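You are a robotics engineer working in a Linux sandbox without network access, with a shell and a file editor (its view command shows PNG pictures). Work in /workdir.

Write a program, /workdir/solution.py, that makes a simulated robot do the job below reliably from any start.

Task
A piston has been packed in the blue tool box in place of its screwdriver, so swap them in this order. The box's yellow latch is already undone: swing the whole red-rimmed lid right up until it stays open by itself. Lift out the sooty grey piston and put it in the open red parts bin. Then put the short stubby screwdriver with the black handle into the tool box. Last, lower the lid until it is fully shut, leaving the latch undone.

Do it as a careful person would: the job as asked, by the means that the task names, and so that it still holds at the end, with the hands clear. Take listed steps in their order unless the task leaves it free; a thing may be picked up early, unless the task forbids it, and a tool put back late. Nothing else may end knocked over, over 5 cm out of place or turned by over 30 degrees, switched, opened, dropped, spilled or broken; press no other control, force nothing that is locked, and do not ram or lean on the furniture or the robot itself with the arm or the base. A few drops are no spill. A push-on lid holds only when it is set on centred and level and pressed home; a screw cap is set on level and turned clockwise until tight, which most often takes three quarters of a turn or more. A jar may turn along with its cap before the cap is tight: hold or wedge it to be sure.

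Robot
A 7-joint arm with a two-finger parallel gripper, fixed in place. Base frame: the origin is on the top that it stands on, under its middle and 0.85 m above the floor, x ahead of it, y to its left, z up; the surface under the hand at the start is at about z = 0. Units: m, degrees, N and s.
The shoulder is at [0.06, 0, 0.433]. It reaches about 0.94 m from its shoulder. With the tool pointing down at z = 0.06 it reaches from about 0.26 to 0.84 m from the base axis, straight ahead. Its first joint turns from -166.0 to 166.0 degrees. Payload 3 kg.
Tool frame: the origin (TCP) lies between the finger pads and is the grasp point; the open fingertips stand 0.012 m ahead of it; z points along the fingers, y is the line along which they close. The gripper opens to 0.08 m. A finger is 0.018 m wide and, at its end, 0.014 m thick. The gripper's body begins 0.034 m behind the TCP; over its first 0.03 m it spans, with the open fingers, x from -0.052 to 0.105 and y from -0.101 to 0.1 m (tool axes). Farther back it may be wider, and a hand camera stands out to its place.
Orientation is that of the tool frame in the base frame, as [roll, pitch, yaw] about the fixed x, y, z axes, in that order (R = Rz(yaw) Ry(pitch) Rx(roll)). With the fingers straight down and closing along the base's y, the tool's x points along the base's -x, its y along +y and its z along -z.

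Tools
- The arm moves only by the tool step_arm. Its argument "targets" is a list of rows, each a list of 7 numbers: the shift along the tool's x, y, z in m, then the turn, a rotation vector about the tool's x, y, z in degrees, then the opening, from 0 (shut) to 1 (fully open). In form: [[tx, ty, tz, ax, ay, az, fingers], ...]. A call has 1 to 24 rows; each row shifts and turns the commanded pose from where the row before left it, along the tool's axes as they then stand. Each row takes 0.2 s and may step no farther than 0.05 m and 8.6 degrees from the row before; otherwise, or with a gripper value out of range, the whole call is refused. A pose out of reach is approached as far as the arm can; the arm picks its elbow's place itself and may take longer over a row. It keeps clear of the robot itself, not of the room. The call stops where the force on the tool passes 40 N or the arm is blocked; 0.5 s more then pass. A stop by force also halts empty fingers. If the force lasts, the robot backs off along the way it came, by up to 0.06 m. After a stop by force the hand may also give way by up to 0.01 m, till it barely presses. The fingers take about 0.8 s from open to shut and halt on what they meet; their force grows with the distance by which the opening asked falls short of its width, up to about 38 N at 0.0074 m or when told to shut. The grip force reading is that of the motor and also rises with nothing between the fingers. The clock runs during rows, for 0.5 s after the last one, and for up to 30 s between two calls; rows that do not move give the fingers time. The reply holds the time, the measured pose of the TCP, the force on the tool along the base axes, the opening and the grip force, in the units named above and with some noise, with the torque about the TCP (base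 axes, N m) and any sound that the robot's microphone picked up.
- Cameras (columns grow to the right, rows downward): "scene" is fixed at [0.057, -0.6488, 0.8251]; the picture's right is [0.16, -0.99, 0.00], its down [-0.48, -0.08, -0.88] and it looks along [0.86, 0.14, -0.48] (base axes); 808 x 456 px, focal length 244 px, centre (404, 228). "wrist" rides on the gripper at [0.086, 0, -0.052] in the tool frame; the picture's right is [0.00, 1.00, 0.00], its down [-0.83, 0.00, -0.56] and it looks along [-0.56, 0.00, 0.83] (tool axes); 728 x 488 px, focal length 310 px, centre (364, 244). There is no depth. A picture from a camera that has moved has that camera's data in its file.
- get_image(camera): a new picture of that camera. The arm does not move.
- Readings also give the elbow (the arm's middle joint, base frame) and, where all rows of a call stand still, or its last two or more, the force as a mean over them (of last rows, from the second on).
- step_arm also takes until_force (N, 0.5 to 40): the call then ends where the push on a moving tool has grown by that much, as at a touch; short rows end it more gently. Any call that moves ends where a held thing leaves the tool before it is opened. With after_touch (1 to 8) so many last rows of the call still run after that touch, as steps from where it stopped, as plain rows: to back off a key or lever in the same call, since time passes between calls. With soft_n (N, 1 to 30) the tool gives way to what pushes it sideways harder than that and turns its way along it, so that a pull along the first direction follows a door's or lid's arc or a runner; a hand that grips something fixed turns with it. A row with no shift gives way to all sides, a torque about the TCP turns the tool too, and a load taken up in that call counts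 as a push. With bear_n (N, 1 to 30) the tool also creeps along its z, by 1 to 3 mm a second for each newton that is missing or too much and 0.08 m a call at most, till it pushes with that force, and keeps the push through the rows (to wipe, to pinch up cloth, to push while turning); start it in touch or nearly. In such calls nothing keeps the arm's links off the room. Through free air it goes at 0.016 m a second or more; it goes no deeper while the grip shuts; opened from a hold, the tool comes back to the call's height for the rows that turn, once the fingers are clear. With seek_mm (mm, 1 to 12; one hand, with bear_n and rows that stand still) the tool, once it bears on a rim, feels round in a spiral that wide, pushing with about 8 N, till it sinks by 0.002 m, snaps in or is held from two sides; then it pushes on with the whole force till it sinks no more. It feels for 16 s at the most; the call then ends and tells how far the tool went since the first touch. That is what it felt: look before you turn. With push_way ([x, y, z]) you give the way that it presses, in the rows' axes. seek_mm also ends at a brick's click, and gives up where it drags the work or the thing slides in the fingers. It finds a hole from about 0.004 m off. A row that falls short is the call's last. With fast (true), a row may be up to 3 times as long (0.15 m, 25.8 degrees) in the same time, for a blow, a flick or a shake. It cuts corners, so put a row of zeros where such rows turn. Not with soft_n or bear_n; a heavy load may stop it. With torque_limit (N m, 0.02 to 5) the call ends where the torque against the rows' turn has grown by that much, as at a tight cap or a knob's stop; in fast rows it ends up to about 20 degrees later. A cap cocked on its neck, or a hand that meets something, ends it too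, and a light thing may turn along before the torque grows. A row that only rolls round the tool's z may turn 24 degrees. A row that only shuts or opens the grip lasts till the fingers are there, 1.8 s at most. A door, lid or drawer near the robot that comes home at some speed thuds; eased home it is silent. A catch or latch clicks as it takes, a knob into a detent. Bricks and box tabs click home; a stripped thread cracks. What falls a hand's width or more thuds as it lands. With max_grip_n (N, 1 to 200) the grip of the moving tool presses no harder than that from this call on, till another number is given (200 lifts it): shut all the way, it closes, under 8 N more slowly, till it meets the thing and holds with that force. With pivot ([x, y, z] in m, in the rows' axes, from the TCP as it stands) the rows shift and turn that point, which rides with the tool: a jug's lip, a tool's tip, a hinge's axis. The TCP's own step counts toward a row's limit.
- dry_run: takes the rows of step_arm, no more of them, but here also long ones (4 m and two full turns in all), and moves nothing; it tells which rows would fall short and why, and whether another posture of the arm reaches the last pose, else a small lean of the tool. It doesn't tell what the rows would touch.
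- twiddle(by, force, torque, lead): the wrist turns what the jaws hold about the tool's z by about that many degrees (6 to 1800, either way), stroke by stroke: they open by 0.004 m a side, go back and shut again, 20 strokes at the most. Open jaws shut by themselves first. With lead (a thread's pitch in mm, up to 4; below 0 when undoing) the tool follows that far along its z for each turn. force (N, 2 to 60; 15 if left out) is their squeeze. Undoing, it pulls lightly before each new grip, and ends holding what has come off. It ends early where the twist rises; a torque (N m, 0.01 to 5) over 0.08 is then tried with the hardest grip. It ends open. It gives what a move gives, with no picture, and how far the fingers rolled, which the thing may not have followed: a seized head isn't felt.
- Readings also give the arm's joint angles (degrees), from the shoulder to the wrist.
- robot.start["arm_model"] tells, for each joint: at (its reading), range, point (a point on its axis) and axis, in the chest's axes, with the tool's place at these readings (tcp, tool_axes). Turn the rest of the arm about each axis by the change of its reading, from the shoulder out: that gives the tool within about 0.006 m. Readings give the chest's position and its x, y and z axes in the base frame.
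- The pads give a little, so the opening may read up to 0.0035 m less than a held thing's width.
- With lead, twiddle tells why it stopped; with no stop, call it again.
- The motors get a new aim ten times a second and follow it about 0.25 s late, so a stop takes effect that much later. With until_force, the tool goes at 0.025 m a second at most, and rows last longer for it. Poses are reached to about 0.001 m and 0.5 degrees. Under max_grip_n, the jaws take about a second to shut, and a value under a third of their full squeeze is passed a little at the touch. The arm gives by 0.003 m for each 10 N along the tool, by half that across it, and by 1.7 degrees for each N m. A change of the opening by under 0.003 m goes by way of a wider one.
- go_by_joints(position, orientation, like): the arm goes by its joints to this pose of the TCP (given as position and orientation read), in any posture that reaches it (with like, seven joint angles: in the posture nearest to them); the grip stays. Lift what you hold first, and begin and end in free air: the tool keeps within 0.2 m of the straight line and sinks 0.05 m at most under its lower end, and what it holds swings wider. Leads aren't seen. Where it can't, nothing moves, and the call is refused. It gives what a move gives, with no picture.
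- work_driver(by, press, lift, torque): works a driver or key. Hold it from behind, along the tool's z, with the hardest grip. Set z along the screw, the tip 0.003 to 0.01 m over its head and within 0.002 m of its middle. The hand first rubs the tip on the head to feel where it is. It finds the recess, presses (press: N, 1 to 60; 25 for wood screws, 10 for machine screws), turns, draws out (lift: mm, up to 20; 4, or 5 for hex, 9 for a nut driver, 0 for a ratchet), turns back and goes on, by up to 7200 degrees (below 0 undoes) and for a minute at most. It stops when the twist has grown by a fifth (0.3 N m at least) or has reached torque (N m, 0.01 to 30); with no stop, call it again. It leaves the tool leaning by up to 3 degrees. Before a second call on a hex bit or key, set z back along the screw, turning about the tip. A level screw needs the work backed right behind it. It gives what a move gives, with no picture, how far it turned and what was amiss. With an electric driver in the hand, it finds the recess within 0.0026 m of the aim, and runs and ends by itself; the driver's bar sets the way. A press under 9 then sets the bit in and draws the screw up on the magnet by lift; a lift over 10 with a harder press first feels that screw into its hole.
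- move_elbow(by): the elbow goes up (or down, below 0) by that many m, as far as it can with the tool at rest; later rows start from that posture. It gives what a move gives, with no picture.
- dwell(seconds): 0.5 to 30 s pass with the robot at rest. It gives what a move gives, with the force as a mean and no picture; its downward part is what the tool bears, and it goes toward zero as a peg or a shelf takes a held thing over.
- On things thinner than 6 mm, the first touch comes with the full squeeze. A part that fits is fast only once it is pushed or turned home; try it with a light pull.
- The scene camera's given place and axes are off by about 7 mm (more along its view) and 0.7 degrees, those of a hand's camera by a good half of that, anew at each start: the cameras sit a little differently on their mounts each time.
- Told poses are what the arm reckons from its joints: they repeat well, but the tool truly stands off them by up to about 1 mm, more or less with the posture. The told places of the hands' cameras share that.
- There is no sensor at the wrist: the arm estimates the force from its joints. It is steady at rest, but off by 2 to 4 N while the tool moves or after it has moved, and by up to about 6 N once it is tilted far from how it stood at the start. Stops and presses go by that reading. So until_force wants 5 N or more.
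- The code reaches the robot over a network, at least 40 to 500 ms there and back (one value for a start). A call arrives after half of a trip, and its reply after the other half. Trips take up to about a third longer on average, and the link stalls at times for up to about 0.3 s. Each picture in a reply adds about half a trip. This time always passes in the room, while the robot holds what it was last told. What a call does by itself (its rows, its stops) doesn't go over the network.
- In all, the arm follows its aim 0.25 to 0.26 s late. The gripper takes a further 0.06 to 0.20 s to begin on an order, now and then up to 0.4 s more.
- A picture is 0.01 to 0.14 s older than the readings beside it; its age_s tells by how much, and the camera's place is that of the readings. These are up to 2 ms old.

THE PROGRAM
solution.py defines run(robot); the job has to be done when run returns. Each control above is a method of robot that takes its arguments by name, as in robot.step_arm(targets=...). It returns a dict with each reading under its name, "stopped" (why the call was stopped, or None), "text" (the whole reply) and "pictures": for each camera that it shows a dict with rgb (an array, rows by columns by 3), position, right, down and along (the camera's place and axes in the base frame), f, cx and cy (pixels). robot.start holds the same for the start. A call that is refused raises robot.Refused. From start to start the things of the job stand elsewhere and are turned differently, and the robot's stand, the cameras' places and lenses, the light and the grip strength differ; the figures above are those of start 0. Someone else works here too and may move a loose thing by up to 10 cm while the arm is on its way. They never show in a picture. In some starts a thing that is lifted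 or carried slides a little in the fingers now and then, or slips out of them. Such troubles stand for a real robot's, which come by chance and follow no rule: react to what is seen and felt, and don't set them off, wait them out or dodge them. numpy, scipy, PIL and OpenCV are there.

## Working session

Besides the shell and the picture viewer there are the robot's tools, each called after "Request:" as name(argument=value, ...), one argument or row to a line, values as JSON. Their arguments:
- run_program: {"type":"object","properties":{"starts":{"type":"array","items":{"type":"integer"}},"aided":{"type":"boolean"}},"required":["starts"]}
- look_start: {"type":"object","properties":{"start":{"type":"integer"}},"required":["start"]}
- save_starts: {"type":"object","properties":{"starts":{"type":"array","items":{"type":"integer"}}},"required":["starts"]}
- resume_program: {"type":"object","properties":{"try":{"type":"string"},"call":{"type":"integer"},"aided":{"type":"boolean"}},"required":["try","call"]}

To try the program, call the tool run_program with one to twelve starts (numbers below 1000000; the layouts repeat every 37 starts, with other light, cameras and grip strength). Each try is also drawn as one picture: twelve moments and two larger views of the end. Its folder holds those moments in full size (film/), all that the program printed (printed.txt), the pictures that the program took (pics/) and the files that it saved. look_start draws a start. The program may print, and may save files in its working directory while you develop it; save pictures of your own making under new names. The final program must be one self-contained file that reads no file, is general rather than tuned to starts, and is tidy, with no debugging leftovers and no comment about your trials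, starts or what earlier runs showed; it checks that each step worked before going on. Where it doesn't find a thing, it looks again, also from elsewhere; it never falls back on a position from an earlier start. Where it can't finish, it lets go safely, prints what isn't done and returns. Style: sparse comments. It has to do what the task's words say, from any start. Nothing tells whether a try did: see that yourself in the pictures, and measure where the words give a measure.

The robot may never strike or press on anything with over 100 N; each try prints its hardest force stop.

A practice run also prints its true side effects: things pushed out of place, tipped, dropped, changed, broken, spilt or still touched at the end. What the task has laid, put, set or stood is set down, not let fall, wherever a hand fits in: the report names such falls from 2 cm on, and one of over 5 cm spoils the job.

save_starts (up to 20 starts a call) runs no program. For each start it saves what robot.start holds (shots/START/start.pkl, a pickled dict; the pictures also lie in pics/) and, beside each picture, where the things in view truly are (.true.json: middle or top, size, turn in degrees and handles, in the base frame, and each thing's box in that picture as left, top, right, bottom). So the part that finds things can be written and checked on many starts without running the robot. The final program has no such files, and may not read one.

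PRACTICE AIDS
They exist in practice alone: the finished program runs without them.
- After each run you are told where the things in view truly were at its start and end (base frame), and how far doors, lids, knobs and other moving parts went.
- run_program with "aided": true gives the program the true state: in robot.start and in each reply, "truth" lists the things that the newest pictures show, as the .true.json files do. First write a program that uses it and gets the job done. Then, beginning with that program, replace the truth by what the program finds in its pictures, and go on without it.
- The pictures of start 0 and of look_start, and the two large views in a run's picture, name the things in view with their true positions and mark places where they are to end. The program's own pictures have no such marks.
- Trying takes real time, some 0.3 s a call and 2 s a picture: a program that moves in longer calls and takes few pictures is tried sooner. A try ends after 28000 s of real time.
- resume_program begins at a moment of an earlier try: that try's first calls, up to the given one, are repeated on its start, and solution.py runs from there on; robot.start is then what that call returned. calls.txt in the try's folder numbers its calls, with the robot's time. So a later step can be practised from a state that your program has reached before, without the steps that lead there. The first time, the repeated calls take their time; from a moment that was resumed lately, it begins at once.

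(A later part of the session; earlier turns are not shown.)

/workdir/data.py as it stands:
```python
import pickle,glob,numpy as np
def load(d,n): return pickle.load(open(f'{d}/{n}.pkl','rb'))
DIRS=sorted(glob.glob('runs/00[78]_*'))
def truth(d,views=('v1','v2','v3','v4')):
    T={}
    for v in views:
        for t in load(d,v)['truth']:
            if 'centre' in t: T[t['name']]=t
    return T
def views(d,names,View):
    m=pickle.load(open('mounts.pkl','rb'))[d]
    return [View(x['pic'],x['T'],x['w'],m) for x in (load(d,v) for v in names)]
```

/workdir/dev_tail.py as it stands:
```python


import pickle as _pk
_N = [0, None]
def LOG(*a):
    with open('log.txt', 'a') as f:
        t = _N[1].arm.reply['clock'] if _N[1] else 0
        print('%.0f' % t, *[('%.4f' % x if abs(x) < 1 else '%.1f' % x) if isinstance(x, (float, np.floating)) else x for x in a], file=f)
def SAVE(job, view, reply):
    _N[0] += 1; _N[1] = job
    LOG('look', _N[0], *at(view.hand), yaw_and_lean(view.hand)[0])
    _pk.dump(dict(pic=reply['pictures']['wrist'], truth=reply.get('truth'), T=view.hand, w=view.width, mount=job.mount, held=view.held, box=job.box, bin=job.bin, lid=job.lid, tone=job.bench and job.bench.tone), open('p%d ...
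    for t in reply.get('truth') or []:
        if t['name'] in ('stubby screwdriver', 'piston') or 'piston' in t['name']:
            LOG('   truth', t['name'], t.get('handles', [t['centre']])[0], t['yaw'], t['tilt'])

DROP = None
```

```bash
cd /workdir && for d in $(grep -l RAKE runs/01*/log.txt); do echo == $d; grep -h "search\|RAKE\|truth stubby\|lowered" $d | cut -c1-100 | uniq -f1 | grep -B2 -A3 RAKE | grep -v '^--' | head -9; done; sed -n '/^def plan_rake/,/^def settled/p' runs/019_start27/solution.py | head -20; cat t_plan.py | head -30
```

```text
== runs/013_start14/log.txt
113   search 8.0 0.6129 21.0 0.8867 -0.0376 0.0218 89.2 -0.3137 -22.1
113   search 0.5660 0.0000 17.7 0.8750 0.0270 0.0244 62.7 28.8 -21.8
113 RAKE 0.5660 -0.0454 0.0452 0.0101 0.0340 -0.0004 0.0194
131    truth stubby screwdriver [0.883, 0.013, 0.016] -83.0 0
140 lowered -0.0003 0.0006 0.0004 -0.1000 0.2000 -0.2000
157    truth stubby screwdriver [0.826, -0.005, 0.016] -38.0 22
== runs/013_start30/log.txt
138   search 10.7 0.0000 33.8 0.5867 -0.6564 0.0320 7.0 -11.0 -39.1
138   search 7.9 0.0000 33.7 0.5918 -0.6535 0.0292 -1.1 -12.9 -39.0
138 RAKE 7.9 -0.0500 0.0604 0.0112 0.0165 -0.0006 0.0291
157    truth stubby screwdriver [0.586, -0.687, 0.016] 23.0 0
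157   search 34.1 6.3 20.9 0.5893 -0.6729 0.0327 -166.3 -17.9 -31.1
157   search 34.6 7.1 36.3 0.5893 -0.6740 0.0272 -0.2867 -13.2 -39.3
157   search 14.3 0.0000 28.9 0.5883 -0.6510 0.0328 7.3 -10.3 -37.1
157   search 8.3 0.0000 34.3 0.5976 -0.6482 0.0292 -0.1905 -12.2 -39.3
157 RAKE 8.3 -0.0509 0.0598 0.0113 0.0159 -0.0008 0.0290
== runs/015_start30/log.txt
156   search 16.7 0.0000 13.9 0.5717 -0.6503 0.0325 -160.4 -10.2 -20.9
156   search 7.4 0.0000 30.9 0.5923 -0.6524 0.0290 -1.3 -12.8 -38.5
156 RAKE 7.4 -0.0496 0.0610 0.0111 0.0168 -0.0002 0.0286
174    truth stubby screwdriver [0.586, -0.687, 0.016] 23.0 0
174   search 26.9 4.9 40.8 0.5768 -0.6855 0.0216 174.0 -13.4 -47.7
174   search 28.7 4.8 41.6 0.5740 -0.6801 0.0219 174.3 -11.9 -47.4
174   search 21.2 0.0000 17.6 0.5548 -0.6689 0.0325 65.5 -29.3 -4.4
174   search 8.3 0.0000 33.5 0.5922 -0.6546 0.0295 -1.6 -13.8 -38.9
174 RAKE 8.3 -0.0493 0.0616 0.0112 0.0164 -0.0001 0.0298
== runs/016_start30/log.txt
186   search 24.9 0.1848 -0.0000 0.5391 -0.6915 0.0327 -93.6 -23.5 -15.2
186   search 13.9 0.0000 0.0000 0.5503 -0.6826 0.0327 -104.9 -29.0 -8.5
186 RAKE 13.9 -0.0700 0.0700
211    truth stubby screwdriver [0.586, -0.687, 0.016] 23.0 0
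211   search 29.2 5.1 35.4 0.5750 -0.6828 0.0258 -2.3 -15.5 -37.8
211   search 28.4 5.2 35.0 0.5754 -0.6758 0.0252 -1.7 -11.7 -38.2
211   search 21.5 0.0000 0.0000 0.5515 -0.6833 0.0365 -92.8 -28.1 -10.3
211   search 13.3 0.0000 0.0000 0.5478 -0.6843 0.0317 -101.0 -28.5 -9.2
211 RAKE 13.3 -0.0700 0.0700
== runs/019_start27/log.txt
226   search 10.0 0.0000 32.1 0.7171 0.0233 0.0351 -0.3110 14.4 0.1033
226   search 3.1 0.0000 -10.8 0.7385 0.0391 0.0290 28.0 1.5 23.4
226 RAKE 3.1 0.0700 -0.0900
250    truth stubby screwdriver [0.734, 0.05, 0.017] 84.0 78
260 lowered -0.0007 0.0003 0.0005 0.4000 1.0 -0.2000
269    truth stubby screwdriver [0.739, 0.044, 0.017] 90.0 78
269   search 8.7 0.0000 -23.4 0.7333 0.0322 0.0391 -173.7 6.3 22.6
269   search 0.0073 0.0000 0.0000 0.7154 0.0372 0.0243 170.8 8.9 29.3
269 RAKE 0.0073 0.0500 -0.0900
def plan_rake(room, thing, place, way):
    """A pose with one open fingertip as far behind the thing as it gets, to draw it along `way`."""
    fingertips = [(0, 0.046, 0.012), (0, -0.046, 0.012)]
    body = thing.parts[0] @ place[:3, :3].T
    back, top = (-body @ way).max() + 0.014, body[:, 2].max() + 0.002

    def cost(poses, swivel):
        tips = apply(poses, fingertips) - at(place)
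        tip = tips[np.arange(len(tips)), norm(tips + back * way).argmin(1)]
        behind, aside = -tip @ way, tip @ np.cross(Z, way)
        price, fault = room.visit_cost(poses, swivel, FULL_OPENING)
        price += ((behind - back) / 0.008) ** 2 + (tip[:, 2] / 0.008) ** 2 + (aside / 0.004) ** 2
        fault += (excess(behind, -0.002, 1) + excess(tip[:, 2], -1, top) + excess(aside, -0.012, 0.012)) / 0.003
        return price, fault + room.cost(shifted(poses, 0.02 * way), swivel, FULL_OPENING)[1]

    starts = seeds(room, [at(place) + 0.02 * (way + Z)], heading(room.box[:3, 0]) + np.arange(0, 360, 15))
    return search(cost, np.vstack([starts @ pose(side * Y) for side in (-0.04, 0, 0.04)]), FULL_OPENING, 0.007)


def settled(hold, thing):
from lib import *
import lib,time,json,sys,pickle,os
from data import *
lib.LOG=lambda *a:None
def layouts():
    L={}
    for s in range(37):
        T={}
        for c in('scene','wrist'):
            for t in json.load(open(f'shots/{s}/pics/000_{c}.true.json'))['things']: T[t['name']]=t
        for d in DIRS:
            if int(d[-2:])%37==s: T.update(truth(d))
        l=T['tool box lid'];b=T.get('parts bin');sd=T.get('stubby screwdriver')
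        B=flat(*l['centre'][:2],heading(-np.array(l['axis'])))@flat(0,-.004,0)
        L[s]=B,(flat(*b.get('top',b.get('centre'))[:2],b['yaw']) if b else None),(flat(*sd['handles'][0][:2],sd['yaw'],.0165) if sd else None)
    return L
def show(p,room,op,held=None):
    if p is None: return 'NONE'
    y,l=yaw_and_lean(p.pose);g=room.check(p.pose[None],p.swivel,op,held)[1][0]
    return 'c%.1f sw%.0f yaw%.0f lean(%.0f %.0f) gap%.0f'%(p.price,p.swivel,y,l[0],l[1],g.min()*1000)
if __name__=='__main__':
  for s,(B,N,S) in layouts().items():
    if sys.argv[2:] and str(s) not in sys.argv[2:]: continue
    cl=Clutter(at(B));cl.heights[:]=0;t=time.time()
    if sys.argv[1]=='sd' and S is not None:
      for span,op in(((-.01,0,.02),.06),((-.01,0,.02),.08),((.041,.046,.066),.03)):
        room=Room(B,100,B@flat(.17,.27,0) if N is None else N,cl,{DRIVER:S})
        p=plan_grip(room,DRIVER,S,span,op);o=''
        if p: 
            h=inv(p.pose)@S;o='%s askew%.0f pitch%.0f %s'%((at(h)*1000).round(),slant(h[1,0]),slant(h[2,0]),'FLIP'*int(h[0,0]>0))
```

```bash
cd /workdir && cat mk.sh && wc -l src/*.py && cat src/a_geom.py src/a2_shapes.py src/b_arm.py
```

```text
sh mklib.sh
cat src/a_geom.py src/a2_shapes.py src/[b-z]_*.py dev_tail.py > solution.py
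   64 src/a2_shapes.py
  143 src/a_geom.py
   83 src/b_arm.py
  117 src/c_view.py
  293 src/d_find.py
  355 src/e_plan.py
  481 src/f_job.py
 1536 total
"""Swap the piston in the tool box for the stubby screwdriver."""
import collections
import functools
import itertools

import cv2
import numpy as np
from scipy.optimize import least_squares
from scipy.spatial.transform import Rotation

X, Y, Z = np.eye(3)
DOWN = np.diag([-1.0, 1.0, -1.0])
FULL_OPENING = 0.08


class Failed(Exception):
    """The job cannot be finished."""


class Setback(Exception):
    """A move did not go as planned; look and try again."""


# ---------------------------------------------------------------- geometry

def norm(v):
    return np.linalg.norm(v, axis=-1)


def unit(v):
    v = np.asarray(v, float)
    return v / np.maximum(norm(v), 1e-9)[..., None]


def dot(a, b):
    return (a * b).sum(-1)


def wrap(degrees):
    return (degrees + 180) % 360 - 180


def heading(v):
    return np.degrees(np.arctan2(v[..., 1], v[..., 0]))


def angle_about(axis, a, b):
    return np.degrees(np.arctan2(dot(np.cross(a, b), axis), dot(a, b)))


def turn(rotvec):
    return Rotation.from_rotvec(np.radians(rotvec)).as_matrix()


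def rotvec(matrix):
    return np.degrees(Rotation.from_matrix(matrix).as_rotvec())


def pose(place=(0, 0, 0), axes=np.eye(3)):
    place, axes = np.asarray(place, float), np.asarray(axes, float)
    T = np.zeros(np.broadcast_shapes(place.shape[:-1], axes.shape[:-2]) + (4, 4))
    T[..., :3, :3], T[..., :3, 3], T[..., 3, 3] = axes, place, 1
    return T


def flat(x, y, yaw, z=0.0):
    c, s = np.cos(np.radians(yaw)), np.sin(np.radians(yaw))
    return np.array([[c, -s, 0, x], [s, c, 0, y], [0, 0, 1, z], [0, 0, 0, 1.0]])


def at(T):
    return T[..., :3, 3]


def shifted(T, by):
    return pose(at(T) + by, T[..., :3, :3])


def apply(T, points):
    return np.asarray(points) @ np.swapaxes(T[..., :3, :3], -1, -2) + (at(T) if T.ndim == 2 else at(T)[:, None])


def inv(T):
    return np.linalg.inv(T)


def hand_axes(yaw, lean=(0, 0, 0)):
    """Fingers down, spun by yaw, then leant by a level rotation vector."""
    return turn(lean) @ turn(np.multiply.outer(yaw, Z)) @ DOWN


def yaw_and_lean(T):
    along = T[:3, 2]
    lean = unit(np.cross(-Z, along)) * np.degrees(np.arccos(np.clip(-along[2], -1, 1)))
    return heading(-turn(-lean) @ T[:3, 0]), lean


# ---------------------------------------------------------------- the arm

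SHOULDER = np.array([0.06, 0.0, 0.433])
UPPER_ARM, FOREARM, ELBOW_OFFSET, WRIST_OFFSET, HAND_LENGTH = 0.316, 0.384, 0.0825, 0.088, 0.207
JOINT_LOW = np.array([-164, -99, -164, 6, -164, 4, -209])
JOINT_HIGH = np.array([164, 99, 164, 174, 164, 179, 119])


class Posture:
    """Elbow-up inverse kinematics for a stack of tool poses."""

    def __init__(self, T, swivel=0.0):
        T = T.reshape(-1, 4, 4)
        upper, lower = np.hypot(UPPER_ARM, ELBOW_OFFSET), np.hypot(FOREARM, ELBOW_OFFSET)
        swivel = np.radians(np.broadcast_to(swivel, len(T)))[:, None]
        tool = T[:, :3, 2]
        flange = at(T) - HAND_LENGTH * tool
        forearm = unit(flange - SHOULDER)
        for _ in range(8):
            out = unit(forearm - tool * dot(forearm, tool)[:, None])
            wrist = flange - WRIST_OFFSET * out
            span = norm(wrist - SHOULDER)[:, None]
            line = (wrist - SHOULDER) / span
            level = unit(np.cross(Z, line))
            elbow_axis = level * np.cos(swivel) + np.cross(line, level) * np.sin(swivel)
            up = np.cross(line, elbow_axis)
            bend = np.arccos(np.clip((lower**2 + span**2 - upper**2) / (2 * lower * span), -1, 1))
            bend += np.arctan2(ELBOW_OFFSET, FOREARM)
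            forearm = line * np.cos(bend) - up * np.sin(bend)
        rise = np.arccos(np.clip((upper**2 + span**2 - lower**2) / (2 * upper * span), -1, 1))
        rise += np.arctan2(ELBOW_OFFSET, UPPER_ARM)
        upper_arm = line * np.cos(rise) + up * np.sin(rise)
        shoulder_axis = unit(np.cross(Z, upper_arm))
        shoulder_axis *= np.where(dot(shoulder_axis, level) < 0, -1, 1)[:, None]
        self.wrist, self.forearm, self.wrist_axis = wrist, forearm, np.cross(out, tool)
        self.joints = np.stack([
            angle_about(Z, Y, shoulder_axis), angle_about(shoulder_axis, Z, upper_arm),
            angle_about(upper_arm, shoulder_axis, elbow_axis), angle_about(elbow_axis, upper_arm, forearm) % 360,
            angle_about(forearm, elbow_axis, self.wrist_axis), angle_about(self.wrist_axis, forearm, tool),
            wrap(angle_about(tool, self.wrist_axis, T[:, :3, 1]) + 45) - 45], 1)
        slack = upper + lower - span[:, 0]
        joint_room = np.minimum(self.joints - JOINT_LOW, JOINT_HIGH - self.joints).min(1)
        # Below zero the pose is out of reach; from one on it is comfortable.
        self.ease = np.minimum((slack - 0.004) / 0.004, (joint_room - 4) / 6)


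# ---------------------------------------------------------------- shapes of the things, in m

def corners(low, high):
    return np.array(list(itertools.product(*zip(low, high))), float)


def revolve(*profile):
    """Points on rings, given as (x, radius), round the x axis."""
    angles = np.linspace(0, 2 * np.pi, 20, endpoint=False)
    return np.array([(x, r * np.cos(a), r * np.sin(a)) for x, r in profile for a in angles])


HAND_CAMERA = np.array([0.086, 0, -0.052])
FINGER_PARTS = [((-0.01, -0.001, -0.009), (0.01, 0.015, 0.012)), ((-0.011, 0.008, -0.018), (0.011, 0.022, -0.008)),
                ((-0.012, 0.012, -0.037), (0.012, 0.027, -0.017))]

# The box's y points from the latch to the hinge, the bin's from its low front to its back.
FLOOR, BOX_RIM, LID_OPEN, LATCH_WIDTH = 0.004, 0.088, 100.0, 0.05
HINGE = pose((0, 0.073, 0.089))
BOX_HULL = np.vstack([corners((-0.1205, -0.063, 0.07), (0.1205, 0.071, BOX_RIM)),
                      corners((-0.11, -0.052, 0), (0.11, 0.06, 0.07))])
LID_SLAB = (-0.122, -0.068, 0.089), (0.122, 0.073, 0.125)
LATCH_SLAB = (-0.046, -0.117, 0.096), (0.004, -0.066, 0.109)
BIN_SIZE, BIN_FRONT = (0.075, 0.1175, 0.125), 0.065
BIN_HULL = corners((-0.075, -0.1175, 0), BIN_SIZE)
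BOX_HOLLOW, BIN_HOLLOW = ((-0.115, -0.058), (0.115, 0.065)), ((-0.071, -0.113), (0.071, 0.113))


def lid_frame(box, angle):
    return box @ HINGE @ pose(axes=turn(-angle * X)) @ inv(HINGE)


class Thing:
    """A grey thing that is round about its x axis; its origin is where it is gripped."""

    def __init__(self, name, sure_score, profiles, rests):
        self.name, self.sure_score, self.rests = name, sure_score, rests
        self.parts = [revolve(*profile) for profile in profiles]
        self.points = np.vstack(self.parts)
        self.middle = (self.points.min(0) + self.points.max(0)) / 2
        self.radius, self.width = norm(self.points).max(), np.ptp(self.points[:, 1])

    def edges(self, view, T):
        return [edge for part in self.parts for edge in silhouette(view, T, part)]

    def covers(self, rest, x, y, margin):
        if stands(rest):
            return np.hypot(x, y) < self.points[:, 1].max() + margin
        spans = [(part.min(0) - margin, part.max(0) + margin) for part in self.parts]
        return np.any([within(x, y, low[0], high[0], low[1], high[1]) for low, high in spans], 0)


def stands(T):
    return abs(T[2, 0]) > 0.7


PISTON = Thing("piston", 0.8, [[(-0.0235, 0.02), (0, 0.02), (0.0235, 0.02)]],
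               [(pose(0.0235 * Z, turn(-90 * Y)), [0]), (pose(0.02 * Z), np.arange(0, 180, 15))])
DRIVER = Thing("screwdriver", 0.71,
               [[(-0.0215, 0.008), (-0.018, 0.0135), (-0.012, 0.0165), (0.004, 0.0165), (0.024, 0.014), (0.029, 0.012)],
                [(x, 0.003) for x in np.linspace(0.029, 0.068, 6)] + [(0.073, 0.001)]],
               [(pose(0.0165 * Z), np.arange(0, 360, 10))])


class Arm:
    """Turns absolute tool poses into the robot's relative rows."""

    def __init__(self, robot):
        self.robot = robot
        self.read(robot.start)
        self.aim = self.pose
        self.fingers = 0.0 if robot.start["grip_force"] > 3 else min(1.0, self.width / FULL_OPENING)

    def read(self, reply):
        self.reply = reply
        self.pose = pose(reply["position"], Rotation.from_euler("xyz", reply["orientation"], degrees=True).as_matrix())
        self.width = reply["grip_width"]
        self.force = np.array(reply["wrist_force"])
        self.joints = np.array(reply["joint angles"])

    def follow(self, poses, step=0.04, spin=8.0, **options):
        """Go through the poses; False if the arm stopped or fell short."""
        rows, ends, last = [], [], self.aim
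        for goal in poses:
            shift, twist = at(goal) - at(last), rotvec(last[:3, :3].T @ goal[:3, :3])
            count = int(max(1, np.ceil(norm(shift) / step), np.ceil(norm(twist) / spin)))
            for _ in range(count):
                rows.append([*(shift / count @ last[:3, :3]).tolist(), *(twist / count).tolist(), float(self.fingers)])
                last = pose(at(last) + shift / count, last[:3, :3] @ turn(twist / count))
                ends.append(last)
        for first in range(0, len(rows), 24):
            self.read(self.robot.step_arm(targets=rows[first:first + 24], **options))
            self.aim = ends[first:first + 24][-1]
            miss = inv(self.aim) @ self.pose
            if (self.reply["stopped"] or "out of reach" in self.reply["text"]
                    or norm(at(miss)) > 0.012 or norm(rotvec(miss[:3, :3])) > 5):
                LOG('STOP', self.reply["text"], *at(miss))
                self.aim = self.pose
                return False
        return True

    def move(self, goal, **options):
        return self.follow([goal], **options)

    def grip(self, opening, **options):
        self.fingers = float(np.clip(opening / FULL_OPENING, 0, 1))
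        self.follow([self.aim, self.aim], **options)

    def sweep(self, goal):
        """Poses on a straight way to the goal, spinning the way that the last joint allows."""
        (yaw0, lean0), (yaw1, lean1) = yaw_and_lean(self.aim), yaw_and_lean(goal)
        bearing0, bearing1 = heading(at(self.aim) - SHOULDER), heading(at(goal) - SHOULDER)
        near0, near1 = bearing0 - self.joints[6], bearing1 - Posture(goal).joints[0, 6]
        yaw0, yaw1 = near0 + wrap(yaw0 - near0), near1 + wrap(yaw1 - near1)
        shift = at(goal) - at(self.aim)
        t = np.linspace(0, 1, int(max(norm(shift) / 0.025, (abs(yaw1 - yaw0) + norm(lean1 - lean0)) / 7.9)) + 2)
        return pose(at(self.aim) + np.outer(t, shift),
                    hand_axes(yaw0 + t * (yaw1 - yaw0), lean0 + np.outer(t, lean1 - lean0)))

    def swivel(self):
        """How far the elbow is swung about the line from the shoulder to the wrist."""
        wrist = apply(self.pose, WRIST_OFFSET * turn(-self.joints[6] * Z) @ X - HAND_LENGTH * Z)
        line = unit(wrist - SHOULDER)
        return angle_about(line, np.cross(Z, line), np.cross(self.reply["elbow"] - SHOULDER, line))

    def set_elbow(self, swivel=0.0):
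        """Swings the elbow in short steps, so that the tool stays where it is."""
        if abs(swivel - self.swivel()) < 4:
            return
        path = Posture(np.repeat([self.aim], 200, 0), np.linspace(self.swivel(), swivel, 200)).joints
        run = np.cumsum(np.abs(np.diff(path, axis=0, prepend=[self.joints])).max(1))
        angles = Rotation.from_matrix(self.aim[:3, :3]).as_euler("xyz", degrees=True).tolist()
        for joints in path[np.searchsorted(run, np.linspace(0, run[-1], int(run[-1] / 28) + 2)[1:])]:
            if np.abs(joints - self.joints).max() > 100:
                LOG('ELBOWFLIP')
                return
            try:
                self.read(self.robot.go_by_joints(position=at(self.aim).tolist(), orientation=angles, like=joints.tolist()))
            except self.robot.Refused:
                LOG('elbow refused')
                return
            LOG('elbow', swivel, self.swivel())
            if self.reply["stopped"]:
                self.aim = self.pose
                raise Setback("the arm was stopped")
```

```bash
cd /workdir && cat src/e_plan.py
```

```text
# ---------------------------------------------------------------- room for the arm

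def edge_points(half):
    ends = corners(-half, half)
    return np.vstack([np.linspace(a, b, int(norm(b - a) / 0.009) + 2)
                      for a, b in itertools.combinations(ends, 2) if (a != b).sum() == 1])


class Blocks:
    """A union of cuboids, each given as (frame, one corner, the opposite corner)."""

    def __init__(self, blocks):
        frames = np.array([T @ pose(np.add(a, b) / 2) for T, a, b in blocks])
        halves = np.array([np.abs(np.subtract(a, b)) / 2 for _, a, b in blocks])
        self.corners = np.vstack([apply(T, corners(-half, half)) for T, half in zip(frames, halves)])
        self.edges = np.vstack([apply(T, edge_points(half)) for T, half in zip(frames, halves)])
        self.to_local = inv(frames)[:, :3].swapaxes(0, 1).reshape(-1, 4).astype(np.float32)
        self.halves = halves.T[..., None].astype(np.float32)

    def gap(self, points):
        local = self.to_local[:, :3] @ points.reshape(-1, 3).T.astype(np.float32) + self.to_local[:, 3:]
        out = np.abs(local).reshape(*self.halves.shape[:2], -1) - self.halves
        gaps = np.sqrt((np.maximum(out, 0) ** 2).sum(0)) + np.minimum(out.max(0), 0)
        return gaps.min(0).reshape(points.shape[:-1])


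@functools.lru_cache(None)
def hand_blocks(opening):
    level = np.eye(4)
    fingers = [(flat(0, 0, yaw) @ pose(opening / 2 * Y), *part) for yaw in (0, 180) for part in FINGER_PARTS]
    return Blocks(fingers + [
        (level, (-0.023, -0.102, -0.055), (0.023, 0.102, -0.034)),
        (level, (-0.027, -0.102, -0.075), (0.027, 0.102, -0.055)),
        (level, (-0.032, -0.102, -0.105), (0.032, 0.102, -0.075)),
        (level, (-0.03, -0.092, -0.14), (0.03, 0.0, -0.105)),
        (level, (-0.053, -0.017, -0.083), (-0.02, 0.017, -0.047)),
        (level, (-0.042, -0.06, -0.105), (-0.02, 0.06, -0.055)),
        (level, (-0.036, -0.095, -0.105), (-0.02, 0.095, -0.055)),
        (level, (0.03, -0.007, -0.15), (0.1, 0.007, -0.09)),
        (pose((0.093, 0, -0.068), turn(-34 * Y)), (-0.0135, -0.0135, -0.0135), (0.0135, 0.0135, 0.0135)),
        (pose((0.053, 0, -0.079), turn(-23.5 * Y)), (-0.03, -0.007, -0.013), (0.03, 0.007, 0.0))])


def fingertips(poses, opening):
    return apply(poses, [(0, side * (opening / 2 + 0.006), 0.012) for side in (1, -1)]).swapaxes(0, 1)


def box_blocks(box, lid_angle):
    lid = lid_frame(box, lid_angle)
    walls = [(box @ flat(0, 0.004, yaw) @ pose((0, out, BOX_RIM), turn(-6 * X)), (-long, -0.006, -BOX_RIM), (long, 0, 0))
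             for yaw, out, long in ((0, 0.067, 0.121), (90, 0.121, 0.067), (180, 0.067, 0.121), (270, 0.121, 0.067))]
    return walls + [(lid, (-0.126, -0.08, 0.086), (0.126, 0.073, 0.135)), (lid, (-0.05, -0.121, 0.092), (0.008, -0.066, 0.113))]


def bin_blocks(T):
    w, n, h = BIN_SIZE
    blocks = [(T, (-w, -n, 0), (w, 0.004 - n, BIN_FRONT)), (T, (-w, n - 0.004, 0), (w, n, h)),
              (T, (-w, 0.102, 0), (w, n, 0.112))]
    for side in (1, -1):
        blocks += [(T, (side * w, -n, 0), (side * (w - 0.004), n, h)), (T, (side * w, -n, 0), (side * 0.062, 0.004 - n, h))]
    return blocks


def inset(T, hollow, points):
    """How far inside the walls of the box or bin the points lie."""
    local = apply(inv(T), points)[..., :2]
    return np.minimum(local - hollow[0], hollow[1] - local).min(-1)


# Balls round the wrist and forearm: offsets along the wrist's axis and the forearm, and the radius.
WRIST_BALLS = np.array([(0, 0, 0.056), (0.04, 0, 0.054), (0.08, 0, 0.053), (0.088, -0.05, 0.04), (0.08, -0.11, 0.04),
                        (0.03, -0.07, 0.05), (0.02, -0.14, 0.055), (0.05, -0.18, 0.05), (0, -0.22, 0.06)])
FLANGE_BALLS = np.array([(-0.125, 0.048), (-0.16, 0.048), (-0.2, 0.048), (-0.25, 0.05)])
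HEADROOM = 0.605  # a shelf hangs over the bench
BALL_RADII = np.concatenate([WRIST_BALLS[:, 2], FLANGE_BALLS[:, 1]])


class Clutter:
    """How high unknown things may stand: space is free where bare bench was seen through it."""
    CELL, HALF = 0.01, 0.7

    def __init__(self, middle):
        self.grid = level_grid(middle, self.HALF, self.CELL, 0.0)
        self.heights = np.full(self.grid.shape[:2], HEADROOM, np.float32)

    def carve(self, view, bare):
        bare = cv2.erode(cv2.morphologyEx(bare * view.clear, cv2.MORPH_CLOSE, disc(2)), disc(3))
        for z in np.arange(0, 0.26, 0.02):
            free = view.sample(bare, self.grid + z * Z) > 0.9
            self.heights[free] = np.minimum(self.heights[free], z)

    def height(self, point):
        return lookup(self.heights, self.pixels(point[None]))[0]

    def depth(self, area):
        return cv2.distanceTransform(np.uint8(area), cv2.DIST_L2, 5) * self.CELL

    def pixels(self, points):
        return (points - self.grid[0, 0])[..., :2] / self.CELL


class Room:
    """The obstacles at one moment, and what it costs to put the tool among them."""

    def __init__(self, box, lid_angle, parts_bin, clutter, places):
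        self.box, self.bin, self.clutter = box, parts_bin, clutter
        self.solid = Blocks(box_blocks(box, lid_angle) + bin_blocks(parts_bin))
        self.loose = np.vstack([apply(T, thing.points) for thing, T in places.items()] + [-Z])
        self.edges = self.solid.edges[self.solid.edges[:, 2] > 0.02]
        known = self.inset(clutter.grid) > -0.025
        for T in places.values():
            known |= norm(clutter.grid - at(T)) < 0.05
        self.heights = clutter.heights * ~known * (apply(inv(box), clutter.grid)[..., 1] > -0.1)
        self.open_bench = clutter.depth(cv2.morphologyEx(np.uint8(known | (clutter.heights == 0)), cv2.MORPH_CLOSE, disc(2)))

    def inset(self, points):
        return np.maximum(inset(self.box, BOX_HOLLOW, points), inset(self.bin, BIN_HOLLOW, points))

    def floor(self, points):
        return FLOOR * (self.inset(points) > 0)

    def wall_between(self, a, b):
        return self.solid.gap(np.linspace(a, b, 24)).min(0) < 0.001

    def check(self, poses, swivel, opening, held=None):
        """For each pose: the posture, the gaps left at several parts, and how far it dips into unseen space."""
        posture, hand = Posture(poses, swivel), hand_blocks(round(opening, 3))
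        balls = np.hstack([
            posture.wrist[:, None] + WRIST_BALLS[:, :2] @ np.stack([posture.wrist_axis, posture.forearm], 1),
            apply(poses, np.outer(FLANGE_BALLS[:, 0], Z))])
        tips = apply(poses, hand.corners)
        gaps = [self.solid.gap(tips).min(1), (self.solid.gap(balls) - BALL_RADII).min(1) - 0.008,
                2 * (tips[..., 2].min(1) - self.floor(at(poses))) + 0.001,
                10 * (HEADROOM - (balls[..., 2] + BALL_RADII)[:, [0, 2, -1]].max(1))]
        for points in (self.edges, self.loose):
            local = apply(inv(poses), points)
            near = (np.abs(local - (0.028, 0, -0.064)) < (0.115, 0.135, 0.11)).all(-1)
            gap = np.full(near.shape, 0.03)
            if near.any():
                gap[near] = hand.gap(local[near])
            gaps.append(gap.min(1))
        if held is not None:
            load = apply(poses, held[::3])
            gaps.append(self.solid.gap(load).min(1) + 0.002)
            tips = np.hstack([tips, load])
        lowest = np.hstack([tips, balls - np.outer(BALL_RADII, Z)])
        dip = ramp(lookup(self.heights, self.clutter.pixels(lowest)) - lowest[..., 2], 0, 0.03)
        return posture, np.stack(gaps, 1), (dip * (0.1 + np.exp(-lowest[..., 2] / 0.1))).sum(1)

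    def cost(self, poses, swivel, opening, held=None, margin=0.008):
        """A price for each pose, and a fault that is above zero where the pose is not possible."""
        posture, gaps, dip = self.check(poses, swivel, opening, held)
        price = 4 * (ramp(gaps, margin, 0) ** 2).sum(1) + ramp(posture.ease, 1, 0) ** 2 + 0.3 * dip
        return np.array([price, np.maximum(0, -posture.ease) + np.maximum(0, 0.002 - gaps).sum(1) / 0.004])

    def visit_cost(self, poses, swivel, opening, held=None):
        """The price and fault of going down to each pose and coming away again."""
        way = [poses] + [hover(poses, rise) for rise in (0, 0.035, 0.075, HOVER)]
        price, fault = self.cost(np.vstack(way), np.tile(swivel, len(way)), opening, held).reshape(2, len(way), -1).max(1)
        return price + 0.15 * (swivel != 0) + (swivel / 60) ** 2, fault + np.maximum(0, -Posture(way[-1]).ease)


# ---------------------------------------------------------------- choosing poses

HOVER, LOOKOUT_HEIGHT = 0.12, 0.31
Plan = collections.namedtuple("Plan", "pose swivel opening price")


def hover(T, rise=HOVER):
    """The pose drawn back along the fingers and then raised."""
    return shifted(T @ pose(-0.018 * Z), rise * Z)


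def search(cost, poses, opening, reach):
    """Improves each pose at random, with the elbow's swivel, and keeps the best; None if none is possible."""
    poses, swivels = np.repeat(poses, 3, 0), np.tile([0.0, 25.0, -25.0], len(poses))
    price, fault = cost(poses, swivels)
    best = np.argsort(price + 15 * fault)[:14]
    poses, swivels, random = poses[best], swivels[best], np.random.default_rng(0)
    for scale in np.geomspace(1, 0.06, 24):
        tries = max(24, 160 // len(poses))
        steps = scale * random.normal(size=(len(poses) * tries, 7))
        steps *= (random.random(steps.shape) < 0.6) * random.uniform(0.3, 1.3, (len(steps), 1))
        steps[::tries] = 0
        poses, swivels = np.repeat(poses, tries, 0), np.repeat(swivels, tries) + 30 * steps[:, 6]
        poses = pose(at(poses) + reach * steps[:, :3], poses[:, :3, :3] @ turn(12 * steps[:, 3:6]))
        swivels = np.clip(swivels, -55, 55) * (np.abs(swivels) > 6)
        price, fault = cost(poses, swivels)
        total = price + 15 * fault + 2 * (fault > 0) / scale
        best = total.reshape(-1, tries).argmin(1) + np.arange(0, len(total), tries)
        best = best[total[best].argsort()][:max(2, int(0.8 * len(best)))]
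        poses, swivels = poses[best], swivels[best]
    LOG('  search', price[best[0]], fault[best[0]], swivels[0], *at(poses[0]), yaw_and_lean(poses[0])[0], *yaw_and_lean(poses[0])[1][:2])
    return None if fault[best[0]] > 0 else Plan(poses[0], swivels[0], opening, price[best[0]])


def cheapest(plans, enough):
    best = None
    for plan in plans:
        if plan and (best is None or plan.price < best.price):
            best = plan
        if best and best.price < enough:
            break
    return best


def slant(sine):
    return np.degrees(np.arcsin(np.clip(sine, -1, 1)))


def excess(value, low, high):
    return np.abs(value - np.clip(value, low, high))


def seeds(room, places, yaws):
    """Poses at these places, leant as far as the reach or the box's end walls ask."""
    found = []
    for place, yaw in itertools.product(places, yaws):
        out = (place - SHOULDER) * [1, 1, 0]
        lean = np.clip(400 * (norm(out) - 0.3 * place[2] - 0.76), 0, 32) * unit(out)
        if inset(room.box, BOX_HOLLOW, place) > 0:
            lean = 200 * (place - at(room.box))
        found.append(pose(place, hand_axes(yaw, np.cross(lean, Z))))
    return np.array(found)


def on_shaft(along):
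    return along > 0.035


def plan_grip(room, thing, place, span, opening):
    """A grip across the thing; `span` is the least, best and greatest place along its axis."""
    upright, (low, along, high) = stands(place), span
    play = (0.003, 0.012 if opening == FULL_OPENING else 0.004, 0.004)
    shortfall = 0.003 if on_shaft(along) else 0.007

    def cost(poses, swivel):
        local = inv(poses) @ place
        axis = local[:, :3, 0]
        slide = -dot(at(local), axis)
        off = at(local) + slide[:, None] * axis
        askew, pitch = slant(axis[:, 1]), slant(axis[:, 0] if upright else axis[:, 2])
        if thing is PISTON and not upright:
            # Its flat ends can be gripped well off the axis.
            off[np.abs(askew) > 65, ::2] *= 0.35
            askew = 0.7 * ((askew + 45) % 90 - 45)
        price, fault = room.visit_cost(poses, swivel, opening)
        price += ((off / play) ** 2).sum(1) + ((slide - along) / 0.005) ** 2 + (askew / 12) ** 2 + (pitch / 15) ** 2
        # The screwdriver only fits into the box with its tip away from the hand camera.
        price += 2.0 * (thing is DRIVER) * (axis[:, 0] > 0)
        fault += (excess(slide, low, high) + excess(norm(off[:, ::2]), 0, shortfall)) / 0.003 + excess(askew, -32, 32) / 10
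        return price, fault + 9 * room.wall_between(*fingertips(poses, opening))

    yaw = heading(room.box[:3, 0] if upright else place[:3, 0])
    yaws = yaw + (np.arange(0, 360, 30) if upright else np.add.outer(range(0, 360, 90), [-20, 0, 0, 20]).ravel())
    return search(cost, seeds(room, [apply(place, along * X) + 0.002 * Z], yaws), opening, 0.007)


def easier_shift(room, thing, place):
    """The short, free way over the floor to where the thing is gripped most easily."""
    shifts = level_grid((0, 0), 0.09, 0.01, 0.0).reshape(-1, 3)
    path = at(place) + shifts[:, None] * np.linspace(0, 1, 12)[:, None]
    bench = lookup(room.open_bench, room.clutter.pixels(path))
    free = (room.solid.gap(path[:, 2:]).min(1) > 0.008) & (bench.min(1) >= min(0.05, bench[0, 0]))
    shifts = shifts[free & (norm(shifts) > 0.015)]
    if not len(shifts):
        return None
    yaws = heading(room.box[:3, 0] if thing is PISTON else place[:3, 0]) + np.arange(0, 360, 45 if thing is PISTON else 180)
    grips = pose((at(place) + 0.004 * Z + shifts)[:, None], hand_axes(yaws)).reshape(-1, 4, 4)
    price, fault = room.cost(grips, 20, 0.06, margin=0.012)
    return shifts[((price + 15 * fault).reshape(len(shifts), -1).min(1) + norm(shifts) / 0.05).argmin()]


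def plan_rake(room, thing, place, way, on_top):
    """A pose with one open fingertip behind the thing, or on top of it, to draw it along `way`."""
    body = thing.parts[0] @ place[:3, :3].T
    back, top = (-body @ way).max(), body[:, 2].max()
    nearest, back, level, top = (-0.002, back / 2, top - 0.008, top + 0.002) if on_top else (back, back + 0.014, 0, top - 0.006)

    def cost(poses, swivel):
        tips = fingertips(poses, FULL_OPENING) - at(place)
        tip = tips[norm(tips + back * way).argmin(0), np.arange(len(poses))]
        behind, aside = -tip @ way, tip @ np.cross(Z, way)
        price, fault = room.visit_cost(poses, swivel, FULL_OPENING)
        price += ((behind - back) / 0.008) ** 2 + ((tip[:, 2] - level) / 0.008) ** 2 + (aside / 0.004) ** 2
        fault += (excess(behind, nearest, 1) + excess(tip[:, 2], -1, top) + excess(aside, -0.012, 0.012)) / 0.003
        fault += room.cost(shifted(poses, 0.02 * way), swivel, FULL_OPENING)[1]
        return price + 3 * on_top, fault + 9 * room.wall_between(at(place), at(place) + tip)

    starts = seeds(room, [at(place) - back * way + top * Z], heading(room.box[:3, 0]) + np.arange(0, 360, 15))
    return search(cost, np.vstack([starts @ pose((0, side, -0.012)) for side in (-0.046, 0.046)]), FULL_OPENING, 0.007)


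def settled(hold, thing):
    """The thing's pose in the hand once the closing fingers have centred and squared it."""
    axis = hold[:3, 0]
    square = np.sign(axis[1]) * Y if thing is PISTON and abs(axis[1]) > 0.7 else unit(axis * [1, 0, 1])
    slide = -at(hold) @ axis
    twist = turn(unit(np.cross(axis, square)) * slant(norm(np.cross(axis, square))))
    return pose((at(hold) + slide * (axis - square)) * [1, 0, 1], twist @ hold[:3, :3])


def fall(thing, places, floor):
    """How far the thing would sink if it were let go at these places."""
    return apply(places, [0 * X, thing.middle])[..., 2].max(-1) - floor - thing.rests[0][0][2, 3]


def plan_release(room, thing, hold, opening, starts, wish):
    """A pose that sets the held thing down gently; `wish` gives the price and fault of where it ends."""
    held = apply(hold, thing.points)

    def cost(poses, swivel):
        floor = room.floor(at(poses))
        gap = apply(poses, held)[..., 2].min(1) - floor
        drop = fall(thing, poses @ hold, floor)
        price, fault = np.add(room.visit_cost(poses, swivel, opening, held), wish(poses @ hold))
        return (price + (np.abs(gap) + drop) / 0.012 + 4 * ramp(drop, 0.012, 0.02),
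                fault + excess(gap, -0.001, 1) / 0.003 + excess(drop, -1, 0.046) / 0.01)

    return search(cost, starts, opening, 0.014)


def plan_way(room, sweep, swivels, opening, held):
    """The straight sweep, raised and bent no more than needed; a load stays over open bench."""
    def raised(poses, height):
        return shifted(poses, np.outer(np.maximum(0, height - poses[..., 2, 3]), Z))

    heights = np.arange(0.05, 0.32, 0.025)
    ends = sum(np.maximum.accumulate(room.cost(raised(end, heights), swivel, opening, held)[1])
               for end, swivel in zip(sweep[[0, -1]], swivels))
    aside = np.outer(np.sin(np.linspace(0, np.pi, len(sweep))), np.cross(Z, at(sweep[-1]) - at(sweep[0])))
    best = np.inf, None
    for (height, end_fault), bend in itertools.product(zip(heights, ends), (0, -0.15, 0.15, -0.3, 0.3, -0.5, 0.5)):
        way = raised(shifted(sweep, bend * aside), height)
        price, fault = room.cost(way, 0, opening, held, margin=0.028)
        if held is not None:
            price += 1.5 * ramp(lookup(room.open_bench, room.clutter.pixels(at(way))), 0.09, 0.0)
        total = price.max() + price.mean() + 15 * (fault.sum() + end_fault) + way[:, 2, 3].mean() / 0.1 + abs(bend)
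        if total < best[0]:
            best = total, way
    LOG('  way', best[0], best[1][:, 2, 3].max())
    return best[1]


def plan_lookout(room, now, point):
    """A pose that puts the hand camera as nearly over the point as reach and obstacles allow."""
    spins, short = np.array(list(itertools.product(range(-180, 180, 15), (0, 0.05, 0.1)))).T
    axes = hand_axes(yaw_and_lean(now)[0] + spins) @ turn(np.outer(21 - 120 * short, Y))
    out = (point - axes @ HAND_CAMERA + short[:, None] * axes[..., 0] - SHOULDER) * [1, 1, 0]
    reach = np.clip(norm(out), 0.3, 0.76 + 0.2 * dot(axes[..., 2], unit(out)))
    poses = pose(SHOULDER * [1, 1, 0] + unit(out) * reach[:, None] + LOOKOUT_HEIGHT * Z, axes)
    price, fault = room.cost(poses, 0, FULL_OPENING, margin=0.035)
    return poses[np.argmin(price + 99 * fault + (np.abs(norm(out) - reach) + short) / 0.05 + np.abs(spins) / 90)]
```

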